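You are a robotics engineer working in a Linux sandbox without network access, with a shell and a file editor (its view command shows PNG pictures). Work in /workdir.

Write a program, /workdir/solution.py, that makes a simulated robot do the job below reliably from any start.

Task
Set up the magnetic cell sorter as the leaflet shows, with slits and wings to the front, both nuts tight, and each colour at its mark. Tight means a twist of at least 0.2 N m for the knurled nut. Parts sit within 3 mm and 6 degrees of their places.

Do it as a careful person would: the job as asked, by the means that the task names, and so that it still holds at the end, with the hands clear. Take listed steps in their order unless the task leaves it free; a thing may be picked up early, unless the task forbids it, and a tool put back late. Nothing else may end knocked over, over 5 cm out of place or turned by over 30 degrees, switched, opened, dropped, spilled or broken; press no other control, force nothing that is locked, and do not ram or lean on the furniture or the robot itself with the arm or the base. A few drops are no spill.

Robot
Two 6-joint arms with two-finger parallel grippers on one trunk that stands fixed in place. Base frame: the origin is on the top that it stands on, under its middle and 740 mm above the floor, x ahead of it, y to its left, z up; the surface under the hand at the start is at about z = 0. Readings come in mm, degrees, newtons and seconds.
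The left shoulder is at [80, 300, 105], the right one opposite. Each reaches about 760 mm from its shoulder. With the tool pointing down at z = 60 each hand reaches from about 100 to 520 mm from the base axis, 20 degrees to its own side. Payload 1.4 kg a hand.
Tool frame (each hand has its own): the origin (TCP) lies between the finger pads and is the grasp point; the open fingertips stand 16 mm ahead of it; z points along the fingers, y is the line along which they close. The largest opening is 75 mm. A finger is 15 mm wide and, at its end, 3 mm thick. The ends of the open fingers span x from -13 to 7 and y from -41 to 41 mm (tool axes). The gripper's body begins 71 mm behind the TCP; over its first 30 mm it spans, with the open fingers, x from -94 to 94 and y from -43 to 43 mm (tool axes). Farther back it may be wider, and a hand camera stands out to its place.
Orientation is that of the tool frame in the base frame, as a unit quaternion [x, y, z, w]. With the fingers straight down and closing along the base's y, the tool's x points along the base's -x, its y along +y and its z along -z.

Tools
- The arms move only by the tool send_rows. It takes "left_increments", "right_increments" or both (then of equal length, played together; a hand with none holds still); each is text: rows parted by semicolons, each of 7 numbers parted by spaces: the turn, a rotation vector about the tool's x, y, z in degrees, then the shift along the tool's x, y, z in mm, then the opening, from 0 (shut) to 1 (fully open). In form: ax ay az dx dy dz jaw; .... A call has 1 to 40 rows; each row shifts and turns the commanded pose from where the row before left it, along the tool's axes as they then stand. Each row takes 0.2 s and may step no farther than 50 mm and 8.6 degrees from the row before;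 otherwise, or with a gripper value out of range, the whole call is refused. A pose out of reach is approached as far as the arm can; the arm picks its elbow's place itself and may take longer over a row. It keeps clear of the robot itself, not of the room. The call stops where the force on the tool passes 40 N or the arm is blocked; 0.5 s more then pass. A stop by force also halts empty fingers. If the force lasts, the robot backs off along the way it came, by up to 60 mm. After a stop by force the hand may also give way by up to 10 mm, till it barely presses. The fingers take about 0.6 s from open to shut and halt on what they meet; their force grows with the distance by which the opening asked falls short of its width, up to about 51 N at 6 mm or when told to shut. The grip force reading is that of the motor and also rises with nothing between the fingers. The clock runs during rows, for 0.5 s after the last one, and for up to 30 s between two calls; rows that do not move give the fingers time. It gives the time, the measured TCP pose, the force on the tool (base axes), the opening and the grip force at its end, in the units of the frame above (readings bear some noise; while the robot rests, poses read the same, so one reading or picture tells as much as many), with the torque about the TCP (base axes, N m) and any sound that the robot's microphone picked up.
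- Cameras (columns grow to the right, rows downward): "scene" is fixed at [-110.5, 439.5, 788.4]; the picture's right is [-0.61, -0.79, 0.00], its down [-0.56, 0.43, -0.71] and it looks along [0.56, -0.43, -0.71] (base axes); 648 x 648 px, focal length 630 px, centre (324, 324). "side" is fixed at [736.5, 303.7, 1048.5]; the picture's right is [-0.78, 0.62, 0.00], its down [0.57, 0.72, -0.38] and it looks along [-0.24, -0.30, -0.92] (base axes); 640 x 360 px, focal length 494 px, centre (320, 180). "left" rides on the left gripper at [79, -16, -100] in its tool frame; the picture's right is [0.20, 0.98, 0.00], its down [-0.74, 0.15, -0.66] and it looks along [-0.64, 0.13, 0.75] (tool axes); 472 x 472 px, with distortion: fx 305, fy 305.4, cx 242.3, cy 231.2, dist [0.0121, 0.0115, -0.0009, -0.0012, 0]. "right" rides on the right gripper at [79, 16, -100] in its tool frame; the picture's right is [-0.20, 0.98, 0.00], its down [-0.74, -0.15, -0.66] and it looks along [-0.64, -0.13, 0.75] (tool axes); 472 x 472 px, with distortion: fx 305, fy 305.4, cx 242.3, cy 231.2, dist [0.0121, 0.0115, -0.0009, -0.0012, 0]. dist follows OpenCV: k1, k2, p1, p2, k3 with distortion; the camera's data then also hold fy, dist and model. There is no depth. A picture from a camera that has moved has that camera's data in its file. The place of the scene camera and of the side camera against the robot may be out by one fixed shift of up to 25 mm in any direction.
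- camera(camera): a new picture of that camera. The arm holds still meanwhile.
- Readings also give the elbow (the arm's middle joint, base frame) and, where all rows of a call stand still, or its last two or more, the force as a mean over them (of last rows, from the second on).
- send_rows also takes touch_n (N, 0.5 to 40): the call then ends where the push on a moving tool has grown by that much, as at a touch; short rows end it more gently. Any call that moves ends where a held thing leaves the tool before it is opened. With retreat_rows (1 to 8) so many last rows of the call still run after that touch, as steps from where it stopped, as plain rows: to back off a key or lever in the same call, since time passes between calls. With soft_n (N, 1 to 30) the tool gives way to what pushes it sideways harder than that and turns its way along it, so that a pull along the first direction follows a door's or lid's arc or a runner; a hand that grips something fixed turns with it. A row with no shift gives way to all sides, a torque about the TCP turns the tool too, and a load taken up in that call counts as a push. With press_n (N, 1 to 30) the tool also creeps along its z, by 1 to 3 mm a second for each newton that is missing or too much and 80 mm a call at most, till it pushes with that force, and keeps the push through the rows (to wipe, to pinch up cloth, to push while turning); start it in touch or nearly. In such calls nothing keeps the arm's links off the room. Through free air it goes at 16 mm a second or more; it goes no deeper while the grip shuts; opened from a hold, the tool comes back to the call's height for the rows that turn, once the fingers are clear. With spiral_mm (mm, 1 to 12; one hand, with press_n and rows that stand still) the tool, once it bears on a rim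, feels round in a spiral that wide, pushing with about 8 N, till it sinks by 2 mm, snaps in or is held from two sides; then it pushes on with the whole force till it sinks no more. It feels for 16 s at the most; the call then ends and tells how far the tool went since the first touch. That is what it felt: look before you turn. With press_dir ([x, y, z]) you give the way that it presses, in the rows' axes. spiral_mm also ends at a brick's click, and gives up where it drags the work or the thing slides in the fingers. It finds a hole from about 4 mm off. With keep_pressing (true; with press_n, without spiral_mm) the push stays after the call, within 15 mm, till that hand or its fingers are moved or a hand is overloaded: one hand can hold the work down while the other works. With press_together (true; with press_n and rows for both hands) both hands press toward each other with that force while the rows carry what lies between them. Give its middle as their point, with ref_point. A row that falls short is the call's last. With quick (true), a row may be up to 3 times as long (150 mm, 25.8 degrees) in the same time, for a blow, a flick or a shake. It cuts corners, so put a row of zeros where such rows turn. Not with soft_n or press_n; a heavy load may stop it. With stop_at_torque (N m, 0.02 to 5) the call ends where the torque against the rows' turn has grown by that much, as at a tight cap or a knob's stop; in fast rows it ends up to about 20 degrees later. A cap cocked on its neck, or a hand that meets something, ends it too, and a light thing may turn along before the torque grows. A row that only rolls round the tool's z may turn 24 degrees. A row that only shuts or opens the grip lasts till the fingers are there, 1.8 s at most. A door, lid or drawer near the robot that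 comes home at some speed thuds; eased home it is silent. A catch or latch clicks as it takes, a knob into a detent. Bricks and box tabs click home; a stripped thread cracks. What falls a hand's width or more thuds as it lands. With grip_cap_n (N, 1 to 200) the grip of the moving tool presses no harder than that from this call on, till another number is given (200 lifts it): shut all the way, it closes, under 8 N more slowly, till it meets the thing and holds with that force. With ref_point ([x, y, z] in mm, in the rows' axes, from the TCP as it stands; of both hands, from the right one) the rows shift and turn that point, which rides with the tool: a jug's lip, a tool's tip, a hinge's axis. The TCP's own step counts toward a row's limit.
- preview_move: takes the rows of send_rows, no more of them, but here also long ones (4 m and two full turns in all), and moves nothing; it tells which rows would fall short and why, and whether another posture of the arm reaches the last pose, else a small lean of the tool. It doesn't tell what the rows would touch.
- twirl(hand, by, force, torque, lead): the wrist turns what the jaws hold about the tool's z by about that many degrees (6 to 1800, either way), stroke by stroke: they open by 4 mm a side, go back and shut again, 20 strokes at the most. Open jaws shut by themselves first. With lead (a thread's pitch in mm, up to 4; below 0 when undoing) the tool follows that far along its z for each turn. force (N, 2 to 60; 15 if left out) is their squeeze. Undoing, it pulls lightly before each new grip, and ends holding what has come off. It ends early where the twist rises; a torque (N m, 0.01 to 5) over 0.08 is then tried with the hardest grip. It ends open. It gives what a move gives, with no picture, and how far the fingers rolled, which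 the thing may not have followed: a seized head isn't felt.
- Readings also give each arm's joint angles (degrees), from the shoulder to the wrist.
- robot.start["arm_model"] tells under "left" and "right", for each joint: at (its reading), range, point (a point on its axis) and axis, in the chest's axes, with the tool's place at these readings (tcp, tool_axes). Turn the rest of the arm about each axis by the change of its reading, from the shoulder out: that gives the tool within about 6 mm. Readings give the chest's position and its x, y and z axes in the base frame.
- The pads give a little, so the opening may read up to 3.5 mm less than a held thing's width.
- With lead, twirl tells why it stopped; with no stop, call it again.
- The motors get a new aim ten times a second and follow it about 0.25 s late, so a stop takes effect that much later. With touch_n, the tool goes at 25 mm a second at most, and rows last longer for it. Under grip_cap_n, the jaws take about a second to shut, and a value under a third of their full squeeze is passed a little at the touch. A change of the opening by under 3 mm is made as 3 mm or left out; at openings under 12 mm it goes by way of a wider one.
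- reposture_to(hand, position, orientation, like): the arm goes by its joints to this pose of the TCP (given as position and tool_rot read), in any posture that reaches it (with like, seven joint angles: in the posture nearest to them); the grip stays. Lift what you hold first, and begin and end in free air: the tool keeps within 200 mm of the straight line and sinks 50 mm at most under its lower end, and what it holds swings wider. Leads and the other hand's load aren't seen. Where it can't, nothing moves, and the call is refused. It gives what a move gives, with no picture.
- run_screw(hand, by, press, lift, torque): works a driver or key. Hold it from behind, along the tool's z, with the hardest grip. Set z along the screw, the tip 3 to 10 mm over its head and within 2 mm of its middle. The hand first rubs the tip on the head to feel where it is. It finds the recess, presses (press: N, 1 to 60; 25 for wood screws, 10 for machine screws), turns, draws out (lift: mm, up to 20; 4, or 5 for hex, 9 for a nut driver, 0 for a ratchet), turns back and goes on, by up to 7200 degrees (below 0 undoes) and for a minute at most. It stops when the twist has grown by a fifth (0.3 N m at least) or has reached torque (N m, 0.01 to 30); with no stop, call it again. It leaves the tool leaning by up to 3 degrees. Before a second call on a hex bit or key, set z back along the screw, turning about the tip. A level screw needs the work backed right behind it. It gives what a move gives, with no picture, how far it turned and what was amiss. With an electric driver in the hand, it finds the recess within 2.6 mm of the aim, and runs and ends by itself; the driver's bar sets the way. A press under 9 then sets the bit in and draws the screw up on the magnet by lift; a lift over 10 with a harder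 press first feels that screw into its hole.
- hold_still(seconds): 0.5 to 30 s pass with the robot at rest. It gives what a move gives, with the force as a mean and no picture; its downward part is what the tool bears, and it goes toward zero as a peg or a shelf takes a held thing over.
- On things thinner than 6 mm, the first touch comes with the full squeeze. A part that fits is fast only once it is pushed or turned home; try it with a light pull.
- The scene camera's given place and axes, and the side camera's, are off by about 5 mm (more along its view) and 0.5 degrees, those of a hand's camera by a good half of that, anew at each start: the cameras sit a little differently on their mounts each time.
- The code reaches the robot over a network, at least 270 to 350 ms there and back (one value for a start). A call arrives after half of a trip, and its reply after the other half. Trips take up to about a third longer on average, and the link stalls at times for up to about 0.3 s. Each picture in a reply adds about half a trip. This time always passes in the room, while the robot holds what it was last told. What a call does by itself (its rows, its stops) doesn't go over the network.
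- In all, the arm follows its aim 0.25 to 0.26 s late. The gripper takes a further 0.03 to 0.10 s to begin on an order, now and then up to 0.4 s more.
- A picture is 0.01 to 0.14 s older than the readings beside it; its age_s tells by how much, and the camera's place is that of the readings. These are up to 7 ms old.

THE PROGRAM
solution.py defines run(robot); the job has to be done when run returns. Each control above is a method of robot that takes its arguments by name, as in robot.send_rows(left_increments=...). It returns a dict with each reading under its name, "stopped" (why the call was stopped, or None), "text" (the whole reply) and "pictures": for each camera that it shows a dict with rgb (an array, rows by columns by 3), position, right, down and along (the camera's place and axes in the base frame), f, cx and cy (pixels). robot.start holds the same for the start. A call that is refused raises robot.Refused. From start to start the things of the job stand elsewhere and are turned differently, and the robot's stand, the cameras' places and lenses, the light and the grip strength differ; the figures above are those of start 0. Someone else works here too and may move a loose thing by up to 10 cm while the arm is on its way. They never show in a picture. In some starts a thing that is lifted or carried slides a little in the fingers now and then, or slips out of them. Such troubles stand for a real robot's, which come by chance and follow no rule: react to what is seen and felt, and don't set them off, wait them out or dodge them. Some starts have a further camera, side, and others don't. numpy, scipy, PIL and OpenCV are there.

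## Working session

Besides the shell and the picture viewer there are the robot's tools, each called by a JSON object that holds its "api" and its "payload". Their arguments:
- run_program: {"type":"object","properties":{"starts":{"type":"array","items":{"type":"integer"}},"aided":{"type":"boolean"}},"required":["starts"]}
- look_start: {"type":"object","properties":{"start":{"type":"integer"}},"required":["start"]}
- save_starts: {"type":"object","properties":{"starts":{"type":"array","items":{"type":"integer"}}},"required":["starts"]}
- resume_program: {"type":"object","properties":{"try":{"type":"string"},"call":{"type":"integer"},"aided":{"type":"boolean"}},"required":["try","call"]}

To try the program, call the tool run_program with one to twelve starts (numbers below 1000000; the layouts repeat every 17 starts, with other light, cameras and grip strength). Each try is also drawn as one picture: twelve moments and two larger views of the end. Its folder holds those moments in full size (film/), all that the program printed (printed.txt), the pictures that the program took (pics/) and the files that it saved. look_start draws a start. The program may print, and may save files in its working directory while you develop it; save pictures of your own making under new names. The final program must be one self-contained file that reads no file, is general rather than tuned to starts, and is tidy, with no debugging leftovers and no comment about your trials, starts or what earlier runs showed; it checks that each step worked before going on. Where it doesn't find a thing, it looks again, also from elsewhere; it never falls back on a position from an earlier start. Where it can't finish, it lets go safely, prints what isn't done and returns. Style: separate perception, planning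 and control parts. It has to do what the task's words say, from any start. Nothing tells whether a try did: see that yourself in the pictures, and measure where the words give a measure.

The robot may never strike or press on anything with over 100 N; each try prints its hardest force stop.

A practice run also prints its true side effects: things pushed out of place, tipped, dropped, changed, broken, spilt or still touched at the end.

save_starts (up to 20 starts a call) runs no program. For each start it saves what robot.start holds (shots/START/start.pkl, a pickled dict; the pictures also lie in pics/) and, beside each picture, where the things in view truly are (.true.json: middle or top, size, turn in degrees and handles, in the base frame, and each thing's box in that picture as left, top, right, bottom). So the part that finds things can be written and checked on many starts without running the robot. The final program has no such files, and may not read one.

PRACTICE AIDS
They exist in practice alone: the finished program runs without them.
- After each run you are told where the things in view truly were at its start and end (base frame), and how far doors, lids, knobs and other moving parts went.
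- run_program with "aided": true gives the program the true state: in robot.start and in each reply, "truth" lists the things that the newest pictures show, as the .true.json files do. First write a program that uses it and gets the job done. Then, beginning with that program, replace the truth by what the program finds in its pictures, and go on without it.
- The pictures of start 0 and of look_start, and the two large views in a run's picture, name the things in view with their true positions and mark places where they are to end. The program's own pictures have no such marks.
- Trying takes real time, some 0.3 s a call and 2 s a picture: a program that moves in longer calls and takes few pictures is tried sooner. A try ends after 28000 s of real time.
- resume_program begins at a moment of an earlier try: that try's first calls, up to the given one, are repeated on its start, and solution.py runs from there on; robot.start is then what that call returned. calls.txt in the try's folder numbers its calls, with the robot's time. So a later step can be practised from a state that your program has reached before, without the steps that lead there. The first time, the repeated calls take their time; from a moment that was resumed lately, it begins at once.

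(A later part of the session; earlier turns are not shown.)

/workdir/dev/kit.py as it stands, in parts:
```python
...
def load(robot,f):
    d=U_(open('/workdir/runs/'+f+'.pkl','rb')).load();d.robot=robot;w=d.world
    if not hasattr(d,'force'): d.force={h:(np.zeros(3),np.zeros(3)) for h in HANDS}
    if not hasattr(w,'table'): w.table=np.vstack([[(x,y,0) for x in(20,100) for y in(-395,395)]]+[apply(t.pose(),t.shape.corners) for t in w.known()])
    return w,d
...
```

{"api": "run_program", "payload": {"starts": [112,113,114,115,116,117,118,119,120,121,122,123]}}

```text
start 112: the program ran to its end; ended at 2056 s after 1113 calls; force stops 0; side effects: none; picture: runs/035_start112/film.png
truly, at the start (base frame, mm): sorter stand middle [717.0, 105.0, 77.0], turned 111.0 degrees; collecting rack middle [470.0, -14.0, 18.0], turned 2.0 degrees; magnet bar middle [640.0, -144.0, 15.0], turned -179.0 degrees; collecting tube middle [212.0, 130.0, 42.0], turned 160.0 degrees; separation column middle [261.0, 23.0, 52.0], turned 180.0 degrees; cell strainer middle [500.0, 168.0, 14.0], turned -172.0 degrees; collecting tube middle [295.0, 100.0, 42.0], turned 160.0 degrees; separation column middle [217.0, 24.0, 52.0], turned 180.0 degrees; cell strainer middle [169.0, 253.0, 14.0], turned 35.0 degrees; collecting tube middle [171.0, 145.0, 42.0], turned 160.0 degrees; separation column middle [173.0, 24.0, 52.0], turned 180.0 degrees; cell strainer middle [384.0, 211.0, 14.0], turned 146.0 degrees; collecting tube middle [253.0, 115.0, 42.0], turned 160.0 degrees; separation column middle [129.0, 24.0, 52.0], turned 180.0 degrees; cell strainer middle [100.0, -144.0, 14.0], turned -54.0 degrees; knurled nut middle [733.0, -79.0, 8.0], turned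 -150.0 degrees
truly, at the end (base frame, mm): sorter stand middle [430.0, 175.0, 77.0], turned 157.0 degrees; collecting rack middle [430.0, 178.0, 31.0], turned -22.0 degrees; magnet bar middle [430.0, 175.0, 127.0], turned 157.0 degrees; collecting tube middle [486.0, 155.0, 56.0], turned -127.0 degrees; separation column middle [488.0, 159.0, 144.0], turned 157.0 degrees; cell strainer middle [486.0, 155.0, 193.0], turned -180.0 degrees; collecting tube middle [449.0, 171.0, 56.0], turned 143.0 degrees; separation column middle [451.0, 175.0, 144.0], turned 157.0 degrees; cell strainer middle [449.0, 169.0, 193.0], turned -138.0 degrees; collecting tube middle [412.0, 186.0, 56.0], turned -85.0 degrees; separation column middle [415.0, 190.0, 144.0], turned 157.0 degrees; cell strainer middle [413.0, 185.0, 193.0], turned 124.0 degrees; collecting tube middle [375.0, 200.0, 56.0], turned 158.0 degrees; separation column middle [378.0, 207.0, 144.0], turned 158.0 degrees; cell strainer middle [377.0, 202.0, 193.0], turned 59.0 degrees; knurled nut middle [335.0, 203.0, 150.0], turned -93.0 degrees
Setting the green strainer aside.
Trouble: the green strainer is not where it was expected.
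Drawing the nut nearer.
Setting the green strainer aside.
Setting the blue strainer aside.
Moving the stand.
Moving the stand.
Trouble: stopped in row 8 (right hand): the arm was blocked; the commanded pose is now the measured one.
Moving the stand.
Trouble: stopped in row 4 (right hand): the arm was blocked; the commanded pose is now the measured one.
Moving the stand.
Moving the stand.
Moving the stand.
Moving the stand.
Moving the stand.
Moving the stand.
Moving the stand.
Taking the rack.
Taking the green tube.
Taking the orange tube.
Taking the blue tube.
Taking the yellow tube.
Laying the bar down for another grip.
Taking the bar.
Laying the nut down for another grip.
Taking the nut.
Tightening the nut.
Taking the nut.
Tightening the nut.
Taking the column.
Taking the column.
Laying the column down for another grip.
Taking the column.
Laying the column down for another grip.
Taking the column.
Taking the green strainer.
Taking the orange strainer.
Taking the blue strainer.
Taking the yellow strainer.
The sorter is set up.

start 113: the program ran to its end; ended at 1816 s after 966 calls; force stops 0; side effects: none; picture: runs/035_start113/film.png
truly, at the start (base frame, mm): sorter stand middle [470.0, -23.0, 77.0], turned -180.0 degrees; collecting rack middle [729.0, 70.0, 18.0], turned -69.0 degrees; magnet bar middle [479.0, 209.0, 15.0], turned -68.0 degrees; collecting tube middle [276.0, 187.0, 42.0], turned -174.0 degrees; separation column middle [238.0, 30.0, 52.0], turned -164.0 degrees; cell strainer middle [538.0, -124.0, 14.0], turned -167.0 degrees; collecting tube middle [363.0, 196.0, 42.0], turned -174.0 degrees; separation column middle [196.0, 17.0, 52.0], turned -164.0 degrees; cell strainer middle [359.0, 75.0, 14.0],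 turned 98.0 degrees; collecting tube middle [232.0, 182.0, 42.0], turned -174.0 degrees; separation column middle [154.0, 5.0, 52.0], turned -164.0 degrees; cell strainer middle [586.0, -128.0, 14.0], turned 138.0 degrees; collecting tube middle [320.0, 191.0, 42.0], turned -174.0 degrees; separation column middle [112.0, -7.0, 52.0], turned -164.0 degrees; cell strainer middle [286.0, -262.0, 14.0], turned -127.0 degrees; knurled nut middle [724.0, -113.0, 8.0], turned -121.0 degrees
truly, at the end (base frame, mm): sorter stand middle [447.0, 20.0, 77.0], turned -140.0 degrees; collecting rack middle [446.0, 22.0, 31.0], turned -139.0 degrees; magnet bar middle [447.0, 20.0, 127.0], turned -140.0 degrees; collecting tube middle [491.0, 61.0, 56.0], turned -94.0 degrees; separation column middle [427.0, 14.0, 144.0], turned -140.0 degrees; cell strainer middle [492.0, 60.0, 193.0], turned -144.0 degrees; collecting tube middle [461.0, 35.0, 56.0], turned 161.0 degrees; separation column middle [458.0, 39.0, 144.0], turned -139.0 degrees; cell strainer middle [461.0, 35.0, 193.0], turned 93.0 degrees; collecting tube middle [431.0, 9.0, 56.0], turned 151.0 degrees; separation column middle [488.0, 64.0, 144.0], turned -140.0 degrees; cell strainer middle [431.0, 10.0, 193.0], turned 164.0 degrees; collecting tube middle [400.0, -17.0, 56.0], turned 107.0 degrees; separation column middle [396.0, -13.0, 144.0], turned -140.0 degrees; cell strainer middle [400.0, -17.0, 193.0], turned -87.0 degrees; knurled nut middle [528.0, 75.0, 150.0], turned -114.0 degrees
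Drawing the rack nearer.
Drawing the nut nearer.
Setting the bar aside.
Moving the stand.
Moving the stand.
Moving the stand.
Laying the rack down for another grip.
Taking the rack.
Taking the green tube.
Taking the orange tube.
Taking the blue tube.
Taking the yellow tube.
Taking the bar.
Laying the nut down for another grip.
Taking the nut.
Tightening the nut.
Taking the nut.
Tightening the nut.
Taking the column.
Taking the column.
Taking the column.
Laying the column down for another grip.
Taking the column.
Laying the green strainer down for another grip.
Taking the green strainer.
Taking the orange strainer.
Taking the blue strainer.
Taking the yellow strainer.
The sorter is set up.

start 114: the program ran to its end; ended at 2050 s after 1061 calls; force stops 2, the hardest at 40 N; side effects: none; picture: runs/035_start114/film.png
truly, at the start (base frame, mm): sorter stand middle [555.0, 165.0, 77.0], turned 137.0 degrees; collecting rack middle [675.0, -157.0, 18.0], turned 177.0 degrees; magnet bar middle [695.0, -13.0, 15.0], turned 177.0 degrees; collecting tube middle [290.0, 195.0, 42.0], turned 168.0 degrees; separation column middle [259.0, 19.0, 52.0], turned 175.0 degrees; cell strainer middle [358.0, -107.0, 14.0], turned 172.0 degrees; collecting tube middle [376.0, 176.0, 42.0], turned 168.0 degrees; separation column middle [215.0, 22.0, 52.0], turned 175.0 degrees; cell strainer middle [478.0, -86.0, 14.0], turned -94.0 degrees; collecting tube middle [247.0, 204.0, 42.0], turned 168.0 degrees; separation column middle [172.0, 26.0, 52.0], turned 175.0 degrees; cell strainer middle [426.0, 14.0, 14.0], turned -101.0 degrees; collecting tube middle [333.0, 185.0, 42.0], turned 168.0 degrees; separation column middle [128.0, 29.0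, 52.0], turned 175.0 degrees; cell strainer middle [397.0, -156.0, 14.0], turned -40.0 degrees; knurled nut middle [742.0, -81.0, 8.0], turned 160.0 degrees
truly, at the end (base frame, mm): sorter stand middle [429.0, 80.0, 77.0], turned -131.0 degrees; collecting rack middle [427.0, 82.0, 31.0], turned -131.0 degrees; magnet bar middle [429.0, 80.0, 127.0], turned -131.0 degrees; collecting tube middle [467.0, 128.0, 56.0], turned 125.0 degrees; separation column middle [384.0, 41.0, 144.0], turned -130.0 degrees; cell strainer middle [467.0, 128.0, 193.0], turned 176.0 degrees; collecting tube middle [441.0, 97.0, 56.0], turned 139.0 degrees; separation column middle [410.0, 70.0, 144.0], turned -132.0 degrees; cell strainer middle [441.0, 96.0, 193.0], turned -106.0 degrees; collecting tube middle [414.0, 66.0, 56.0], turned 139.0 degrees; separation column middle [436.0, 100.0, 144.0], turned -132.0 degrees; cell strainer middle [414.0, 66.0, 193.0], turned -111.0 degrees; collecting tube middle [388.0, 36.0, 56.0], turned -176.0 degrees; separation column middle [463.0, 131.0, 144.0], turned -130.0 degrees; cell strainer middle [389.0, 37.0, 193.0], turned -20.0 degrees; knurled nut middle [373.0, -1.0, 150.0], turned 152.0 degrees
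Drawing the bar nearer.
Drawing the nut nearer.
Drawing the nut nearer.
Setting the blue strainer aside.
Moving the stand.
Moving the stand.
Moving the stand.
Moving the stand.
Moving the stand.
Moving the stand.
Trouble: stopped in row 3 (right hand): the force on the tool passed its limit at 40 N (the readings are from after the stop); the commanded pose is now the measured one.
Moving the stand.
Trouble: stopped in row 3 (right hand): the force on the tool passed its limit at 40 N (the readings are from after the stop); the commanded pose is now the measured one.
Moving the stand.
Moving the stand.
Moving the stand.
Laying the rack down for another grip.
Taking the rack.
Taking the green tube.
Taking the orange tube.
Taking the blue tube.
Taking the yellow tube.
Taking the bar.
Taking the nut.
Tightening the nut.
Taking the nut.
Tightening the nut.
Taking the column.
Taking the column.
Taking the column.
Taking the column.
Taking the green strainer.
Taking the orange strainer.
Taking the blue strainer.
Taking the yellow strainer.
The sorter is set up.

start 115: the program ran to its end; ended at 1368 s after 700 calls; force stops 0; side effects: none; picture: runs/035_start115/film.png
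truly, at the start (base frame, mm): sorter stand middle [359.0, -177.0, 77.0], turned -7.0 degrees; collecting rack middle [102.0, -144.0, 18.0], turned -22.0 degrees; magnet bar middle [163.0, 85.0, 15.0], turned -150.0 degrees; collecting tube middle [201.0, -493.0, 42.0], turned -68.0 degrees; separation column middle [296.0, -354.0, 52.0], turned -96.0 degrees; cell strainer middle [415.0, -322.0, 14.0], turned -68.0 degrees; collecting tube middle [168.0, -411.0, 42.0], turned -68.0 degrees; separation column middle [291.0, -397.0, 52.0], turned -96.0 degrees; cell strainer middle [80.0, -584.0, 14.0], turned 86.0 degrees; collecting tube middle [217.0, -534.0, 42.0], turned -68.0 degrees; separation column middle [287.0, -441.0, 52.0], turned -96.0 degrees; cell strainer middle [519.0, -317.0, 14.0], turned 61.0 degrees; collecting tube middle [184.0, -452.0, 42.0], turned -68.0 degrees; separation column middle [282.0, -485.0, 52.0], turned -96.0 degrees; cell strainer middle [457.0, -472.0, 14.0], turned 73.0 degrees; knurled nut middle [360.0, 65.0, 8.0], turned -89.0 degrees
truly, at the end (base frame, mm): sorter stand middle [359.0, -177.0, 77.0], turned -6.0 degrees; collecting rack middle [359.0, -179.0, 31.0], turned -6.0 degrees; magnet bar middle [360.0, -175.0, 127.0], turned -7.0 degrees; collecting tube middle [300.0, -173.0, 56.0], turned -7.0 degrees; separation column middle [300.0, -178.0, 144.0], turned -7.0 degrees; cell strainer middle [301.0, -172.0, 193.0], turned -30.0 degrees; collecting tube middle [339.0, -177.0, 56.0], turned -79.0 degrees; separation column middle [339.0, -181.0, 144.0], turned -7.0 degrees; cell strainer middle [340.0, -176.0, 193.0], turned 170.0 degrees; collecting tube middle [379.0, -181.0, 56.0], turned 54.0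 degrees; separation column middle [379.0, -186.0, 144.0], turned -7.0 degrees; cell strainer middle [380.0, -181.0, 193.0], turned 85.0 degrees; collecting tube middle [419.0, -185.0, 56.0], turned -50.0 degrees; separation column middle [419.0, -190.0, 144.0], turned -7.0 degrees; cell strainer middle [420.0, -185.0, 193.0], turned 141.0 degrees; knurled nut middle [458.0, -177.0, 150.0], turned -97.0 degrees
Taking the rack.
Taking the yellow tube.
Taking the blue tube.
Taking the orange tube.
Taking the green tube.
Laying the bar down for another grip.
Taking the bar.
Taking the nut.
Tightening the nut.
Taking the nut.
Tightening the nut.
Taking the column.
Taking the column.
Taking the column.
Taking the column.
Taking the yellow strainer.
Taking the blue strainer.
Taking the orange strainer.
Trouble: the orange strainer is not where it was expected.
Taking the orange strainer.
Taking the green strainer.
The sorter is set up.

start 116: the program ran to its end; ended at 1767 s after 961 calls; force stops 0; side effects: none; picture: runs/035_start116/film.png
truly, at the start (base frame, mm): sorter stand middle [457.0, -168.0, 77.0], turned -94.0 degrees; collecting rack middle [783.0, 50.0, 18.0], turned 159.0 degrees; magnet bar middle [543.0, 153.0, 15.0], turned -40.0 degrees; collecting tube middle [197.0, 186.0, 42.0], turned 143.0 degrees; separation column middle [349.0, -11.0, 52.0], turned 172.0 degrees; cell strainer middle [344.0, -90.0, 14.0], turned -27.0 degrees; collecting tube middle [267.0, 133.0, 42.0], turned 143.0 degrees; separation column middle [306.0, -5.0, 52.0], turned 172.0 degrees; cell strainer middle [156.0, 43.0, 14.0], turned 37.0 degrees; collecting tube middle [162.0, 213.0, 42.0], turned 143.0 degrees; separation column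 middle [262.0, 1.0, 52.0], turned 172.0 degrees; cell strainer middle [157.0, 302.0, 14.0], turned 27.0 degrees; collecting tube middle [232.0, 159.0, 42.0], turned 143.0 degrees; separation column middle [218.0, 7.0, 52.0], turned 172.0 degrees; cell strainer middle [384.0, 73.0, 14.0], turned -144.0 degrees; knurled nut middle [702.0, -95.0, 8.0], turned 161.0 degrees
truly, at the end (base frame, mm): sorter stand middle [409.0, -223.0, 77.0], turned -177.0 degrees; collecting rack middle [409.0, -221.0, 31.0], turned -177.0 degrees; magnet bar middle [409.0, -224.0, 127.0], turned -177.0 degrees; collecting tube middle [470.0, -218.0, 56.0], turned 58.0 degrees; separation column middle [429.0, -214.0, 144.0], turned -176.0 degrees; cell strainer middle [469.0, -216.0, 193.0], turned -24.0 degrees; collecting tube middle [430.0, -220.0, 56.0], turned 78.0 degrees; separation column middle [468.0, -211.0, 144.0], turned -178.0 degrees; cell strainer middle [429.0, -219.0, 193.0], turned -6.0 degrees; collecting tube middle [389.0, -222.0, 56.0], turned 47.0 degrees; separation column middle [389.0, -216.0, 144.0], turned -177.0 degrees; cell strainer middle [389.0, -220.0, 193.0], turned -152.0 degrees; collecting tube middle [349.0, -224.0, 56.0], turned 171.0 degrees; separation column middle [348.0, -218.0, 144.0], turned -178.0 degrees; cell strainer middle [349.0, -222.0, 193.0], turned -170.0 degrees; knurled nut middle [312.0, -239.0, 150.0], turned -175.0 degrees
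Drawing the blue strainer nearer.
Drawing the rack nearer.
Drawing the nut nearer.
Moving the stand.
Moving the stand.
Moving the stand.
Moving the stand.
Moving the stand.
Laying the rack down for another grip.
Taking the rack.
Taking the green tube.
Taking the orange tube.
Taking the blue tube.
Taking the yellow tube.
Laying the bar down for another grip.
Taking the bar.
Taking the nut.
Tightening the nut.
Taking the nut.
Tightening the nut.
Taking the column.
Taking the column.
Taking the column.
Taking the column.
Taking the green strainer.
Taking the orange strainer.
Laying the blue strainer down for another grip.
Taking the blue strainer.
Taking the yellow strainer.
The sorter is set up.

start 117: the program ran to its end; ended at 1691 s after 912 calls; force stops 0; side effects: none; picture: runs/035_start117/film.png
truly, at the start (base frame, mm): sorter stand middle [398.0, -68.0, 77.0], turned 179.0 degrees; collecting rack middle [520.0, 94.0, 18.0], turned 102.0 degrees; magnet bar middle [726.0, -11.0, 15.0], turned -168.0 degrees; collecting tube middle [195.0, 161.0, 42.0], turned -168.0 degrees; separation column middle [231.0, 4.0, 52.0], turned -176.0 degrees; cell strainer middle [9.0, -114.0, 14.0], turned 162.0 degrees; collecting tube middle [281.0, 180.0, 42.0], turned -168.0 degrees; separation column middle [187.0, 2.0, 52.0], turned -176.0 degrees; cell strainer middle [208.0, 66.0, 14.0], turned 0.0 degrees; collecting tube middle [152.0, 152.0, 42.0], turned -168.0 degrees; separation column middle [143.0, -1.0, 52.0], turned -176.0 degrees; cell strainer middle [393.0, 134.0, 14.0], turned 130.0 degrees; collecting tube middle [238.0, 170.0, 42.0], turned -168.0 degrees; separation column middle [99.0, -4.0, 52.0], turned -176.0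 degrees; cell strainer middle [191.0, -185.0, 14.0], turned 11.0 degrees; knurled nut middle [678.0, -129.0, 8.0], turned 165.0 degrees
truly, at the end (base frame, mm): sorter stand middle [344.0, -3.0, 77.0], turned 129.0 degrees; collecting rack middle [347.0, -2.0, 31.0], turned 128.0 degrees; magnet bar middle [344.0, -4.0, 127.0], turned 128.0 degrees; collecting tube middle [384.0, -49.0, 56.0], turned 97.0 degrees; separation column middle [363.0, -15.0, 144.0], turned 129.0 degrees; cell strainer middle [384.0, -49.0, 193.0], turned 52.0 degrees; collecting tube middle [359.0, -18.0, 56.0], turned 175.0 degrees; separation column middle [388.0, -45.0, 144.0], turned 129.0 degrees; cell strainer middle [358.0, -18.0, 193.0], turned -36.0 degrees; collecting tube middle [335.0, 14.0, 56.0], turned 158.0 degrees; separation column middle [338.0, 16.0, 144.0], turned 129.0 degrees; cell strainer middle [334.0, 13.0, 193.0], turned 109.0 degrees; collecting tube middle [309.0, 45.0, 56.0], turned 173.0 degrees; separation column middle [313.0, 48.0, 144.0], turned 128.0 degrees; cell strainer middle [310.0, 45.0, 193.0], turned 19.0 degrees; knurled nut middle [275.0, 67.0, 150.0], turned -103.0 degrees
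Drawing the bar nearer.
Drawing the bar nearer.
Moving the stand.
Trouble: stopped in row 1 (right hand): the held thing left the tool; the commanded pose is now the measured one.
Moving the stand.
Moving the stand.
Moving the stand.
Moving the stand.
Laying the rack down for another grip.
Taking the rack.
Trouble: the rack is not where it was expected.
Taking the rack.
Taking the orange tube.
Taking the green tube.
Taking the blue tube.
Taking the yellow tube.
Laying the bar down for another grip.
Taking the bar.
Taking the nut.
Tightening the nut.
Taking the nut.
Tightening the nut.
Taking the column.
Taking the column.
Laying the column down for another grip.
Taking the column.
Laying the column down for another grip.
Taking the column.
Taking the orange strainer.
Taking the green strainer.
Taking the blue strainer.
Taking the yellow strainer.
The sorter is set up.

start 118: the program ran to its end; ended at 1996 s after 1043 calls; force stops 0; side effects: none; picture: runs/035_start118/film.png
truly, at the start (base frame, mm): sorter stand middle [499.0, 66.0, 77.0], turned -77.0 degrees; collecting rack middle [744.0, 140.0, 18.0], turned -173.0 degrees; magnet bar middle [762.0, 20.0, 15.0], turned 0.0 degrees; collecting tube middle [225.0, 85.0, 42.0], turned 167.0 degrees; separation column middle [296.0, -15.0, 52.0], turned 173.0 degrees; cell strainer middle [189.0, 202.0, 14.0], turned 31.0 degrees; collecting tube middle [310.0, 66.0, 42.0], turned 167.0 degrees; separation column middle [252.0, -9.0, 52.0], turned 173.0 degrees; cell strainer middle [97.0, 32.0, 14.0], turned -17.0 degrees; collecting tube middle [182.0, 95.0, 42.0], turned 167.0 degrees; separation column middle [208.0, -3.0, 52.0], turned 173.0 degrees; cell strainer middle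 [292.0, -179.0, 14.0], turned 147.0 degrees; collecting tube middle [267.0, 76.0, 42.0], turned 167.0 degrees; separation column middle [165.0, 3.0, 52.0], turned 173.0 degrees; cell strainer middle [242.0, 268.0, 14.0], turned -3.0 degrees; knurled nut middle [767.0, -35.0, 8.0], turned -166.0 degrees
truly, at the end (base frame, mm): sorter stand middle [434.0, -47.0, 77.0], turned -118.0 degrees; collecting rack middle [432.0, -46.0, 31.0], turned -118.0 degrees; magnet bar middle [435.0, -47.0, 127.0], turned -118.0 degrees; collecting tube middle [461.0, 7.0, 56.0], turned 137.0 degrees; separation column middle [437.0, -25.0, 144.0], turned -119.0 degrees; cell strainer middle [461.0, 8.0, 193.0], turned 2.0 degrees; collecting tube middle [442.0, -29.0, 56.0], turned 137.0 degrees; separation column middle [418.0, -60.0, 144.0], turned -118.0 degrees; cell strainer middle [441.0, -28.0, 193.0], turned -165.0 degrees; collecting tube middle [423.0, -64.0, 56.0], turned 153.0 degrees; separation column middle [400.0, -95.0, 144.0], turned -118.0 degrees; cell strainer middle [422.0, -62.0, 193.0], turned 179.0 degrees; collecting tube middle [404.0, -100.0, 56.0], turned 137.0 degrees; separation column middle [456.0, 11.0, 144.0], turned -118.0 degrees; cell strainer middle [404.0, -98.0, 193.0], turned -45.0 degrees; knurled nut middle [397.0, -138.0, 150.0], turned -150.0 degrees
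Drawing the bar nearer.
Drawing the bar nearer.
Drawing the nut nearer.
Drawing the nut nearer.
Moving the stand.
Moving the stand.
Moving the stand.
Laying the rack down for another grip.
Taking the rack.
Taking the green tube.
Taking the orange tube.
Taking the blue tube.
Taking the yellow tube.
Laying the bar down for another grip.
Taking the bar.
Trouble: the bar does not go into its seat.
Putting the bar back.
Taking the bar.
Taking the nut.
Tightening the nut.
Taking the nut.
Tightening the nut.
Taking the column.
Taking the column.
Taking the column.
Taking the column.
Taking the green strainer.
Taking the orange strainer.
Taking the blue strainer.
Taking the yellow strainer.
The sorter is set up.

start 119: the program ran to its end; ended at 1583 s after 815 calls; force stops 0; side effects: none; picture: runs/035_start119/film.png
truly, at the start (base frame, mm): sorter stand middle [425.0, 128.0, 77.0], turned -73.0 degrees; collecting rack middle [677.0, 92.0, 18.0], turned -120.0 degrees; magnet bar middle [551.0, -29.0, 15.0], turned 91.0 degrees; collecting tube middle [166.0, 109.0, 42.0], turned 172.0 degrees; separation column middle [242.0, 34.0, 52.0], turned -163.0 degrees; cell strainer middle [262.0, 232.0, 14.0], turned -66.0 degrees; collecting tube middle [253.0, 96.0, 42.0], turned 172.0 degrees; separation column middle [200.0, 21.0, 52.0], turned -163.0 degrees; cell strainer middle [442.0, -107.0, 14.0], turned -176.0 degrees; collecting tube middle [122.0, 115.0, 42.0], turned 172.0 degrees; separation column middle [158.0, 9.0, 52.0], turned -163.0 degrees; cell strainer middle [334.0, -90.0, 14.0], turned -155.0 degrees; collecting tube middle [209.0, 102.0, 42.0], turned 172.0 degrees; separation column middle [116.0, -4.0, 52.0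], turned -163.0 degrees; cell strainer middle [65.0, -173.0, 11.0], turned 142.0 degrees; knurled nut middle [701.0, -124.0, 8.0], turned -166.0 degrees
truly, at the end (base frame, mm): sorter stand middle [379.0, 57.0, 77.0], turned -99.0 degrees; collecting rack middle [377.0, 57.0, 31.0], turned -99.0 degrees; magnet bar middle [380.0, 57.0, 127.0], turned -99.0 degrees; collecting tube middle [387.0, 116.0, 56.0], turned 169.0 degrees; separation column middle [362.0, 0.0, 144.0], turned -100.0 degrees; cell strainer middle [387.0, 117.0, 193.0], turned -120.0 degrees; collecting tube middle [381.0, 76.0, 56.0], turned 168.0 degrees; separation column middle [368.0, 39.0, 144.0], turned -98.0 degrees; cell strainer middle [380.0, 78.0, 193.0], turned -126.0 degrees; collecting tube middle [374.0, 37.0, 56.0], turned 139.0 degrees; separation column middle [375.0, 79.0, 144.0], turned -99.0 degrees; cell strainer middle [373.0, 39.0, 193.0], turned -152.0 degrees; collecting tube middle [368.0, -3.0, 56.0], turned 111.0 degrees; separation column middle [382.0, 117.0, 144.0], turned -99.0 degrees; cell strainer middle [367.0, -1.0, 193.0], turned -62.0 degrees; knurled nut middle [405.0, 152.0, 150.0], turned -137.0 degrees
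Drawing the rack nearer.
Moving the stand.
Taking the rack.
Taking the yellow tube.
Taking the blue tube.
Taking the orange tube.
Taking the green tube.
Laying the bar down for another grip.
Taking the bar.
Taking the nut.
Tightening the nut.
Drawing the nut nearer.
Taking the nut.
Tightening the nut.
Taking the column.
Taking the column.
Taking the column.
Taking the column.
Laying the yellow strainer down for another grip.
Taking the yellow strainer.
Taking the blue strainer.
Taking the orange strainer.
Taking the green strainer.
The sorter is set up.

start 120: the program ran to its end; ended at 1904 s after 980 calls; force stops 0; side effects: none; picture: runs/035_start120/film.png
truly, at the start (base frame, mm): sorter stand middle [443.0, -132.0, 77.0], turned -109.0 degrees; collecting rack middle [567.0, 125.0, 18.0], turned 97.0 degrees; magnet bar middle [728.0, 93.0, 15.0], turned -148.0 degrees; collecting tube middle [254.0, 142.0, 42.0], turned -178.0 degrees; separation column middle [307.0, 47.0, 52.0], turned -173.0 degrees; cell strainer middle [270.0, -222.0, 14.0], turned 14.0 degrees; collecting tube middle [341.0, 145.0, 42.0], turned -178.0 degrees; separation column middle [264.0, 41.0, 52.0], turned -173.0 degrees; cell strainer middle [206.0, -153.0, 14.0], turned -179.0 degrees; collecting tube middle [210.0, 140.0, 42.0], turned -178.0 degrees; separation column middle [220.0, 36.0, 52.0], turned -173.0 degrees; cell strainer middle [401.0, 119.0, 14.0], turned 152.0 degrees; collecting tube middle [298.0, 144.0, 42.0], turned -178.0 degrees; separation column middle [176.0, 31.0, 52.0], turned -173.0 degrees; cell strainer middle [187.0, -27.0, 11.0], turned 8.0 degrees; knurled nut middle [712.0, -92.0, 8.0], turned 161.0 degrees
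truly, at the end (base frame, mm): sorter stand middle [418.0, -254.0, 77.0], turned -151.0 degrees; collecting rack middle [417.0, -252.0, 31.0], turned -151.0 degrees; magnet bar middle [419.0, -254.0, 127.0], turned -151.0 degrees; collecting tube middle [469.0, -223.0, 56.0], turned -166.0 degrees; separation column middle [432.0, -236.0, 144.0], turned -151.0 degrees; cell strainer middle [469.0, -221.0, 193.0], turned 73.0 degrees; collecting tube middle [434.0, -242.0, 56.0], turned 104.0 degrees; separation column middle [467.0, -217.0, 144.0], turned -152.0 degrees; cell strainer middle [434.0, -241.0, 193.0], turned 86.0 degrees; collecting tube middle [399.0, -262.0, 56.0], turned 137.0 degrees; separation column middle [397.0, -256.0, 144.0], turned -151.0 degrees; cell strainer middle [400.0, -260.0, 193.0], turned 152.0 degrees; collecting tube middle [364.0, -282.0, 56.0], turned 93.0 degrees; separation column middle [362.0, -276.0, 144.0], turned -151.0 degrees; cell strainer middle [364.0, -281.0, 193.0], turned 163.0 degrees; knurled nut middle [338.0, -311.0, 150.0], turned 120.0 degrees
Drawing the bar nearer.
Drawing the nut nearer.
Moving the stand.
Moving the stand.
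Trouble: stopped in row 4 (left hand): the arm was blocked; the commanded pose is now the measured one.
Moving the stand.
Moving the stand.
Trouble: stopped in row 5 (left hand): the arm was blocked; the commanded pose is now the measured one.
Moving the stand.
Moving the stand.
Laying the rack down for another grip.
Taking the rack.
Trouble: the rack is not where it was expected.
Taking the rack.
Taking the green tube.
Taking the orange tube.
Taking the blue tube.
Taking the yellow tube.
Laying the bar down for another grip.
Taking the bar.
Taking the nut.
Tightening the nut.
Laying the nut down for another grip.
Taking the nut.
Tightening the nut.
Taking the column.
Taking the column.
Taking the column.
Laying the column down for another grip.
Taking the column.
Taking the green strainer.
Taking the orange strainer.
Taking the blue strainer.
Laying the yellow strainer down for another grip.
Taking the yellow strainer.
The sorter is set up.

start 121: the program ran to its end; ended at 1752 s after 934 calls; force stops 0; side effects: none; picture: runs/035_start121/film.png
truly, at the start (base frame, mm): sorter stand middle [502.0, -35.0, 77.0], turned -179.0 degrees; collecting rack middle [543.0, 123.0, 18.0], turned -146.0 degrees; magnet bar middle [761.0, 150.0, 15.0], turned -89.0 degrees; collecting tube middle [304.0, 101.0, 42.0], turned 166.0 degrees; separation column middle [312.0, -5.0, 52.0], turned 177.0 degrees; cell strainer middle [169.0, 97.0, 14.0], turned -30.0 degrees; collecting tube middle [390.0, 80.0, 42.0], turned 166.0 degrees; separation column middle [268.0, -3.0, 52.0], turned 177.0 degrees; cell strainer middle [112.0, 91.0, 14.0], turned 105.0 degrees; collecting tube middle [261.0, 111.0, 42.0], turned 166.0 degrees; separation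 column middle [225.0, -1.0, 52.0], turned 177.0 degrees; cell strainer middle [262.0, 207.0, 14.0], turned 102.0 degrees; collecting tube middle [347.0, 90.0, 42.0], turned 166.0 degrees; separation column middle [181.0, 2.0, 52.0], turned 177.0 degrees; cell strainer middle [548.0, -153.0, 14.0], turned 95.0 degrees; knurled nut middle [659.0, -99.0, 8.0], turned 165.0 degrees
truly, at the end (base frame, mm): sorter stand middle [491.0, 19.0, 77.0], turned -131.0 degrees; collecting rack middle [490.0, 20.0, 31.0], turned -131.0 degrees; magnet bar middle [491.0, 18.0, 127.0], turned -132.0 degrees; collecting tube middle [530.0, 64.0, 56.0], turned -176.0 degrees; separation column middle [445.0, -21.0, 144.0], turned -132.0 degrees; cell strainer middle [530.0, 65.0, 193.0], turned 64.0 degrees; collecting tube middle [503.0, 35.0, 56.0], turned 123.0 degrees; separation column middle [499.0, 39.0, 144.0], turned -132.0 degrees; cell strainer middle [503.0, 36.0, 193.0], turned 48.0 degrees; collecting tube middle [477.0, 4.0, 56.0], turned 166.0 degrees; separation column middle [526.0, 68.0, 144.0], turned -131.0 degrees; cell strainer middle [477.0, 5.0, 193.0], turned 61.0 degrees; collecting tube middle [450.0, -26.0, 56.0], turned 168.0 degrees; separation column middle [473.0, 9.0, 144.0], turned -132.0 degrees; cell strainer middle [449.0, -24.0, 193.0], turned 106.0 degrees; knurled nut middle [434.0, -62.0, 150.0], turned -157.0 degrees
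Drawing the bar nearer.
Setting the rack aside.
Moving the stand.
Moving the stand.
Taking the rack.
Taking the green tube.
Taking the orange tube.
Taking the blue tube.
Taking the yellow tube.
Laying the bar down for another grip.
Taking the bar.
Laying the nut down for another grip.
Taking the nut.
Tightening the nut.
Taking the nut.
Tightening the nut.
Taking the column.
Taking the column.
Taking the column.
Taking the column.
Taking the green strainer.
Taking the orange strainer.
Taking the blue strainer.
Taking the yellow strainer.
The sorter is set up.

start 122: the program ran to its end; ended at 1790 s after 927 calls; force stops 0; side effects: none; picture: runs/035_start122/film.png
truly, at the start (base frame, mm): sorter stand middle [509.0, -5.0, 77.0], turned 85.0 degrees; collecting rack middle [519.0, 256.0, 18.0], turned 178.0 degrees; magnet bar middle [765.0, 37.0, 15.0], turned 175.0 degrees; collecting tube middle [313.0, 86.0, 42.0], turned -178.0 degrees; separation column middle [286.0, 10.0, 52.0], turned -170.0 degrees; cell strainer middle [76.0, -50.0, 14.0], turned 39.0 degrees; collecting tube middle [401.0, 89.0, 42.0], turned -178.0 degrees; separation column middle [243.0, 2.0, 52.0], turned -170.0 degrees; cell strainer middle [403.0, -138.0, 14.0], turned 84.0 degrees; collecting tube middle [270.0, 85.0, 42.0], turned -178.0 degrees; separation column middle [200.0, -6.0, 52.0], turned -170.0 degrees; cell strainer middle [189.0, 135.0, 14.0], turned -46.0 degrees; collecting tube middle [357.0, 88.0, 42.0], turned -178.0 degrees; separation column middle [156.0, -14.0, 52.0], turned -170.0 degrees; cell strainer middle [376.0, 162.0, 14.0], turned 117.0 degrees; knurled nut middle [637.0, -36.0, 8.0], turned -171.0 degrees
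truly, at the end (base frame, mm): sorter stand middle [403.0, -79.0, 77.0], turned 72.0 degrees; collecting rack middle [405.0, -81.0, 31.0], turned -108.0 degrees; magnet bar middle [402.0, -79.0, 127.0], turned 72.0 degrees; collecting tube middle [386.0, -138.0, 56.0], turned 176.0 degrees; separation column middle [392.0, -139.0, 144.0], turned 71.0 degrees; cell strainer middle [388.0, -137.0, 193.0], turned -71.0 degrees; collecting tube middle [400.0, -100.0, 56.0], turned -155.0 degrees; separation column middle [405.0, -101.0, 144.0], turned 73.0 degrees; cell strainer middle [400.0, -99.0, 193.0], turned 82.0 degrees; collecting tube middle [412.0, -62.0, 56.0], turned -156.0 degrees; separation column middle [429.0, -25.0, 144.0], turned 72.0 degrees; cell strainer middle [413.0, -61.0, 193.0], turned -80.0 degrees; collecting tube middle [425.0, -24.0, 56.0], turned 147.0 degrees; separation column middle [417.0, -63.0, 144.0], turned 72.0 degrees; cell strainer middle [424.0, -24.0, 193.0], turned 114.0 degrees; knurled nut middle [424.0, 17.0, 150.0], turned -139.0 degrees
Drawing the bar nearer.
Drawing the bar nearer.
Drawing the nut nearer.
Setting the orange strainer aside.
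Moving the stand.
Moving the stand.
Laying the rack down for another grip.
Taking the rack.
Taking the yellow tube.
Taking the blue tube.
Taking the orange tube.
Taking the green tube.
Laying the bar down for another grip.
Taking the bar.
Trouble: stopped in row 5 (right hand): the held thing left the tool; the commanded pose is now the measured one.
Taking the bar.
Taking the nut.
Tightening the nut.
Taking the nut.
Tightening the nut.
Taking the column.
Taking the column.
Taking the column.
Laying the column down for another grip.
Taking the column.
Taking the yellow strainer.
Taking the blue strainer.
Taking the orange strainer.
Taking the green strainer.
The sorter is set up.

start 123: the program ran to its end; ended at 1799 s after 957 calls; force stops 0; side effects: none; picture: runs/035_start123/film.png
truly, at the start (base frame, mm): sorter stand middle [494.0, -195.0, 77.0], turned 104.0 degrees; collecting rack middle [563.0, 10.0, 18.0], turned -154.0 degrees; magnet bar middle [777.0, 50.0, 15.0], turned -121.0 degrees; collecting tube middle [222.0, 90.0, 42.0], turned -177.0 degrees; separation column middle [321.0, 25.0, 52.0], turned -176.0 degrees; cell strainer middle [283.0, 275.0, 14.0], turned -173.0 degrees; collecting tube middle [310.0, 96.0, 42.0], turned -177.0 degrees; separation column middle [277.0, 22.0, 52.0], turned -176.0 degrees; cell strainer middle [214.0, -228.0, 14.0], turned -81.0 degrees; collecting tube middle [178.0, 88.0, 42.0], turned -177.0 degrees; separation column middle [233.0, 19.0, 52.0], turned -176.0 degrees; cell strainer middle [287.0, -164.0, 14.0], turned 80.0 degrees; collecting tube middle [266.0, 93.0, 42.0], turned -177.0 degrees; separation column middle [189.0, 16.0, 52.0], turned -176.0 degrees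; cell strainer middle [440.0, 177.0, 14.0], turned -149.0 degrees; knurled nut middle [781.0, -91.0, 8.0], turned -66.0 degrees
truly, at the end (base frame, mm): sorter stand middle [434.0, -310.0, 77.0], turned 174.0 degrees; collecting rack middle [433.0, -308.0, 31.0], turned 174.0 degrees; magnet bar middle [433.0, -310.0, 127.0], turned 173.0 degrees; collecting tube middle [494.0, -314.0, 56.0], turned 87.0 degrees; separation column middle [414.0, -299.0, 144.0], turned 174.0 degrees; cell strainer middle [494.0, -313.0, 193.0], turned 120.0 degrees; collecting tube middle [453.0, -310.0, 56.0], turned -171.0 degrees; separation column middle [494.0, -308.0, 144.0], turned 173.0 degrees; cell strainer middle [454.0, -308.0, 193.0], turned -29.0 degrees; collecting tube middle [413.0, -305.0, 56.0], turned 99.0 degrees; separation column middle [455.0, -304.0, 144.0], turned 174.0 degrees; cell strainer middle [414.0, -304.0, 193.0], turned 43.0 degrees; collecting tube middle [373.0, -301.0, 56.0], turned 116.0 degrees; separation column middle [375.0, -296.0, 144.0], turned 173.0 degrees; cell strainer middle [374.0, -301.0, 193.0], turned 144.0 degrees; knurled nut middle [335.0, -309.0, 150.0], turned -148.0 degrees
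Drawing the bar nearer.
Drawing the bar nearer.
Drawing the bar nearer.
Drawing the bar nearer.
Moving the stand.
Moving the stand.
Taking the rack.
Trouble: the rack is not where it was expected.
Taking the rack.
Taking the green tube.
Taking the orange tube.
Taking the blue tube.
Taking the yellow tube.
Taking the bar.
Taking the nut.
Tightening the nut.
Drawing the nut nearer.
Taking the nut.
Tightening the nut.
Taking the column.
Taking the column.
Taking the column.
Taking the column.
Taking the green strainer.
Taking the orange strainer.
Taking the blue strainer.
Taking the yellow strainer.
The sorter is set up.
```

```bash
cd /workdir && ls runs/035_start112 runs/035_start112/film && tail -3 runs/035_start112/calls.txt | cut -c1-300 && ls runs/035_start112/pics | tail -8 && cat dev/ends.py
```

```text
runs/035_start112:
calls.txt
film
film.png
pics
printed.txt
solution.py

runs/035_start112/film:
00_0s.png
01_50s.png
02_145s.png
03_232s.png
04_349s.png
05_492s.png
06_696s.png
07_858s.png
08_1059s.png
09_1304s.png
10_1786s.png
11_2056s.png
1111 2050.1 s send_rows
1112 2050.4 s camera
1113 2056.0 s send_rows
979_left.json
979_left.png
986_left.json
986_left.png
997_left.json
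997_left.png
999_left.json
999_left.png
"""python dev/ends.py 029 : for each run, the final check picture that shows the sorter's front best"""
exec(open('/workdir/dev/rp.py').read())
ims=[]
for d in sorted(glob.glob('/workdir/runs/%s_*'%sys.argv[1]),key=lambda d:int(d.split('start')[-1])):
    run=os.path.basename(d);L=R(run);n,job=state(run,10**6);w=job.world;S=w.stand.pose();best=None
    for k in [k for k,e in L.items() if e[0]=='camera' and e[1]['camera'] in HANDS][-5:]:
        p=L[k][2]['pictures'][L[k][1]['camera']];c=apply(S,(0,0,100.));v=c-np.array(p['position']);z=v@p['along']
        if z<150: continue
        uv=np.array([p['cx']+p['f']*(v@p['right'])/z,p['cy']+p['f']*(v@p['down'])/z]);front=unit(v)@S[:3,1]-np.abs(uv-236).max()/400
        if best is None or front>best[0]: best=front,k,uv,p['f']*150/z
    _,k,uv,h=best;im=cv2.imread(L[k][2]['file']);im=cv2.resize(cv2.getRectSubPix(im,(int(2*h),int(2*h)),tuple(uv.tolist())),(380,380),interpolation=cv2.INTER_CUBIC)
    cv2.putText(im,run[4:],(4,16),0,.55,(0,255,255),1,cv2.LINE_AA);ims.append(im)
ims+=[ims[0]*0]*(-len(ims)%4)
cv2.imwrite('/tmp/ends.png',np.vstack([np.hstack(ims[i:i+4]) for i in range(0,len(ims),4)]))
```

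View /workdir/runs/035_start112/film.png

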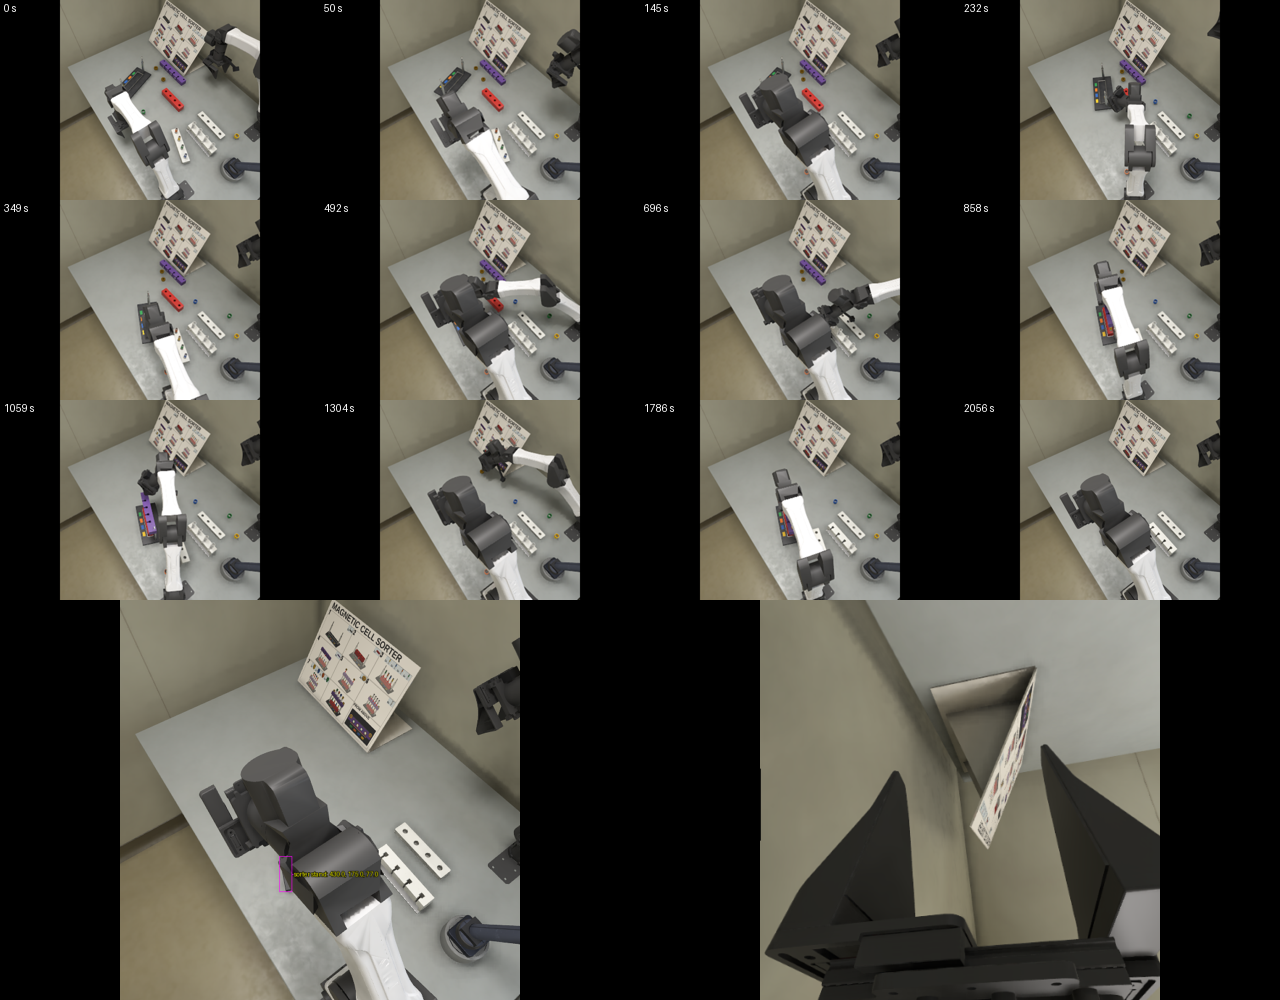

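```bash
cd /workdir && cat runs/035_start112/pics/999_left.json | cut -c1-500; cat > /tmp/ends2.py <<'E'
import glob,json,os,re,sys,cv2,numpy as np
S={112:(430,175,157),113:(447,20,-140),114:(429,80,-131),115:(359,-177,-6),116:(409,-223,-177),117:(344,-3,129),118:(434,-47,-118),119:(379,57,-99),120:(418,-254,-151),121:(491,19,-131),122:(403,-79,72),123:(434,-310,174)}
ims=[]
for s,(x,y,yaw) in S.items():
    fs=sorted(glob.glob(f'runs/035_start{s}/pics/*_left.json')+glob.glob(f'runs/035_start{s}/pics/*_right.json'),key=lambda f:int(os.path.basename(f).split('_')[0]))[-3:]
    best=None;back=np.array([-np.sin(np.radians(yaw)),np.cos(np.radians(yaw)),0])
    for f in fs:
        p=json.load(open(f));v=np.array([x,y,100.])-p['position'];z=v@p['along']
        if z<150: continue
        uv=np.array([p['cx']+p['f']*(v@p['right'])/z,p['cy']+p['f']*(v@p['down'])/z]);front=v@back/np.linalg.norm(v)-np.abs(uv-236).max()/400
        if best is None or front>best[0]: best=front,f,uv,p['f']*150/z
    _,f,uv,h=best;im=cv2.imread(f[:-4]+'png');im=cv2.resize(cv2.getRectSubPix(im,(int(2*h),int(2*h)),tuple(uv.tolist())),(400,400),interpolation=cv2.INTER_CUBIC)
    cv2.putText(im,f'{s} {os.path.basename(f)[:-5]}',(4,16),0,.55,(0,255,255),1,cv2.LINE_AA);ims.append(im)
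cv2.imwrite('/tmp/ends.png',np.vstack([np.hstack(ims[i:i+4]) for i in range(0,len(ims),4)]))
E
python /tmp/ends2.py; cmp solution.py runs/035_start112/solution.py && echo same
```

```text
{"position": [117.9, -4.8, 186.4], "right": [-0.1871, 0.9683, -0.1656], "down": [0.3339, 0.2212, 0.9163], "along": [0.9238, 0.1161, -0.3647], "f": 305.0, "cx": 242.3, "cy": 231.2, "fy": 305.4, "dist": [0.0121, 0.0115, -0.0009, -0.0012, 0], "model": "radial", "age_s": 0.11}
same
```

View /tmp/ends.png

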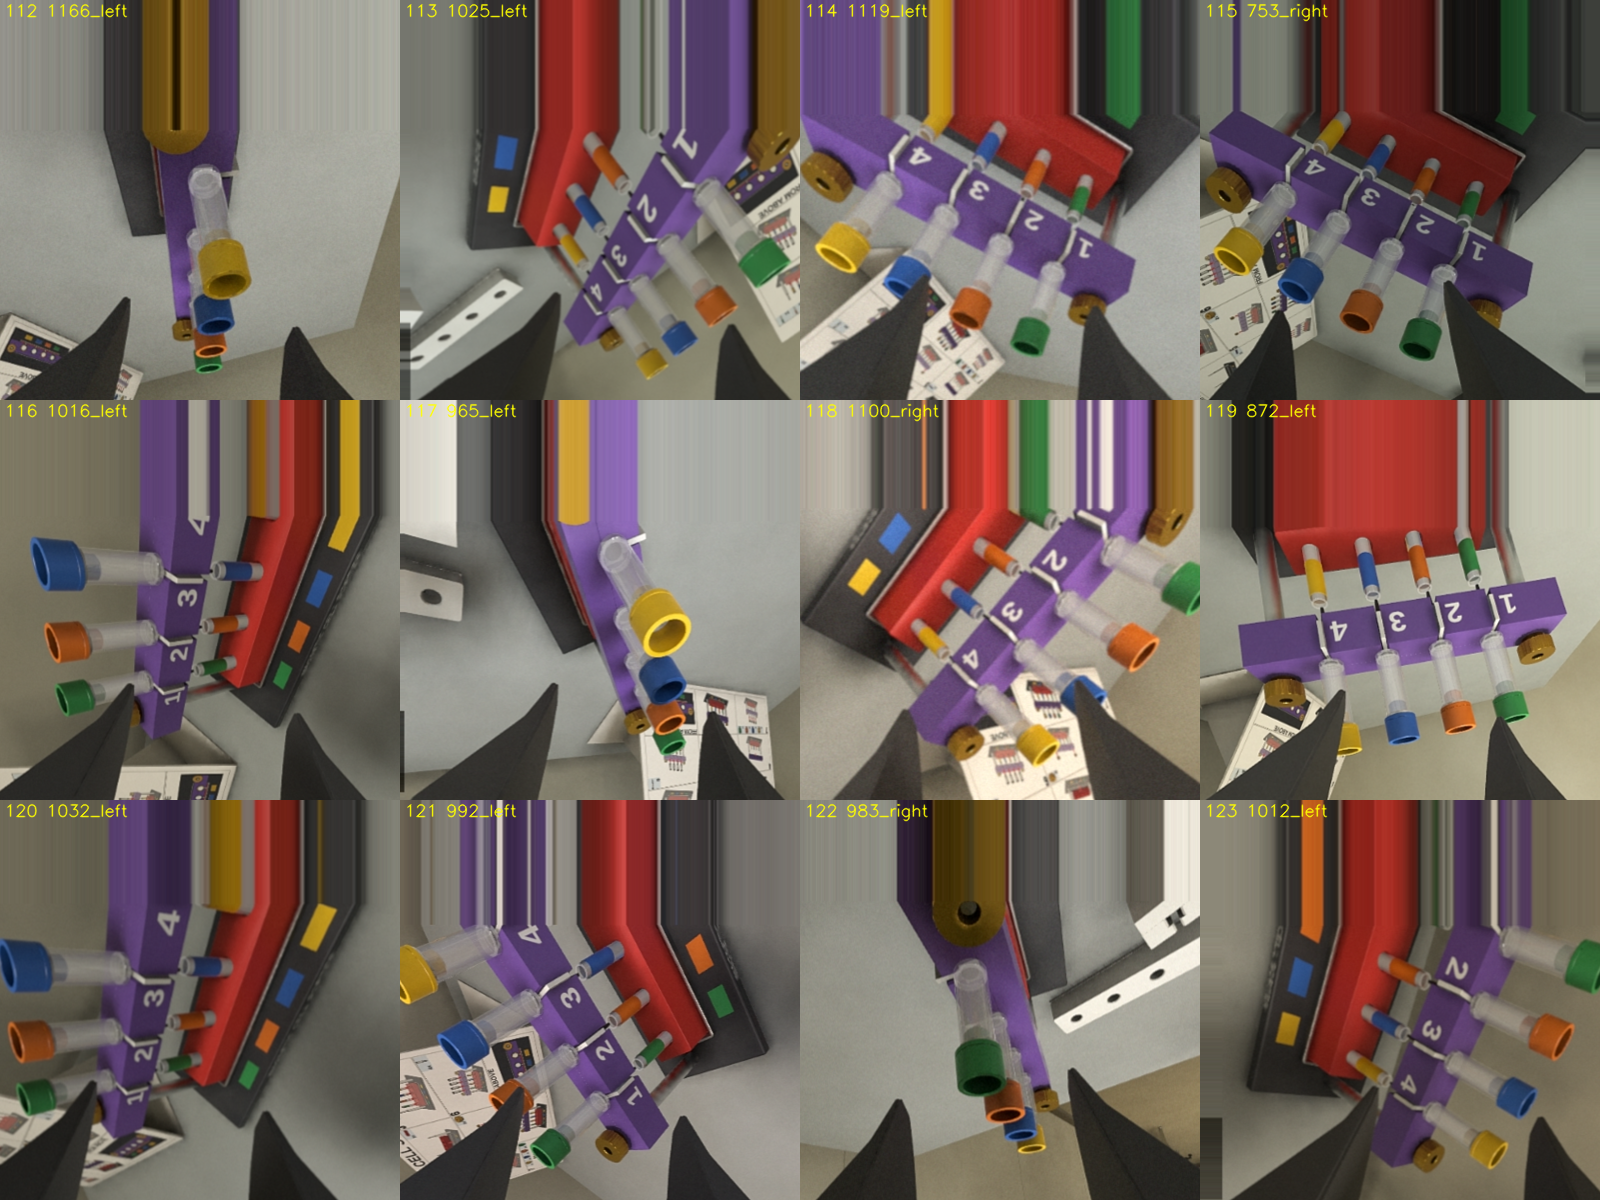

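```bash
cd /workdir && cat > /tmp/ends3.py <<'E'
import glob,os,cv2,numpy as np
rows=[]
for s in (116,120,121,123):
    fs=sorted(glob.glob(f'runs/035_start{s}/pics/*_left.png')+glob.glob(f'runs/035_start{s}/pics/*_right.png'),key=lambda f:int(os.path.basename(f).split('_')[0]))[-3:]
    r=[]
    for f in fs:
        im=cv2.resize(cv2.imread(f),(400,400),interpolation=cv2.INTER_AREA);cv2.putText(im,f'{s} {os.path.basename(f)[:-4]}',(4,394),0,.55,(0,255,255),1,cv2.LINE_AA);r.append(im)
    rows.append(np.vstack(r))
cv2.imwrite('/tmp/ends3.png',np.hstack(rows))
E
python /tmp/ends3.py; cat runs/035_start114/printed.txt | tail -8; grep -c . runs/035_start114/calls.txt
```

```text
Taking the column.
Taking the column.
Taking the column.
Taking the green strainer.
Taking the orange strainer.
Taking the blue strainer.
Taking the yellow strainer.
The sorter is set up.
1061
```

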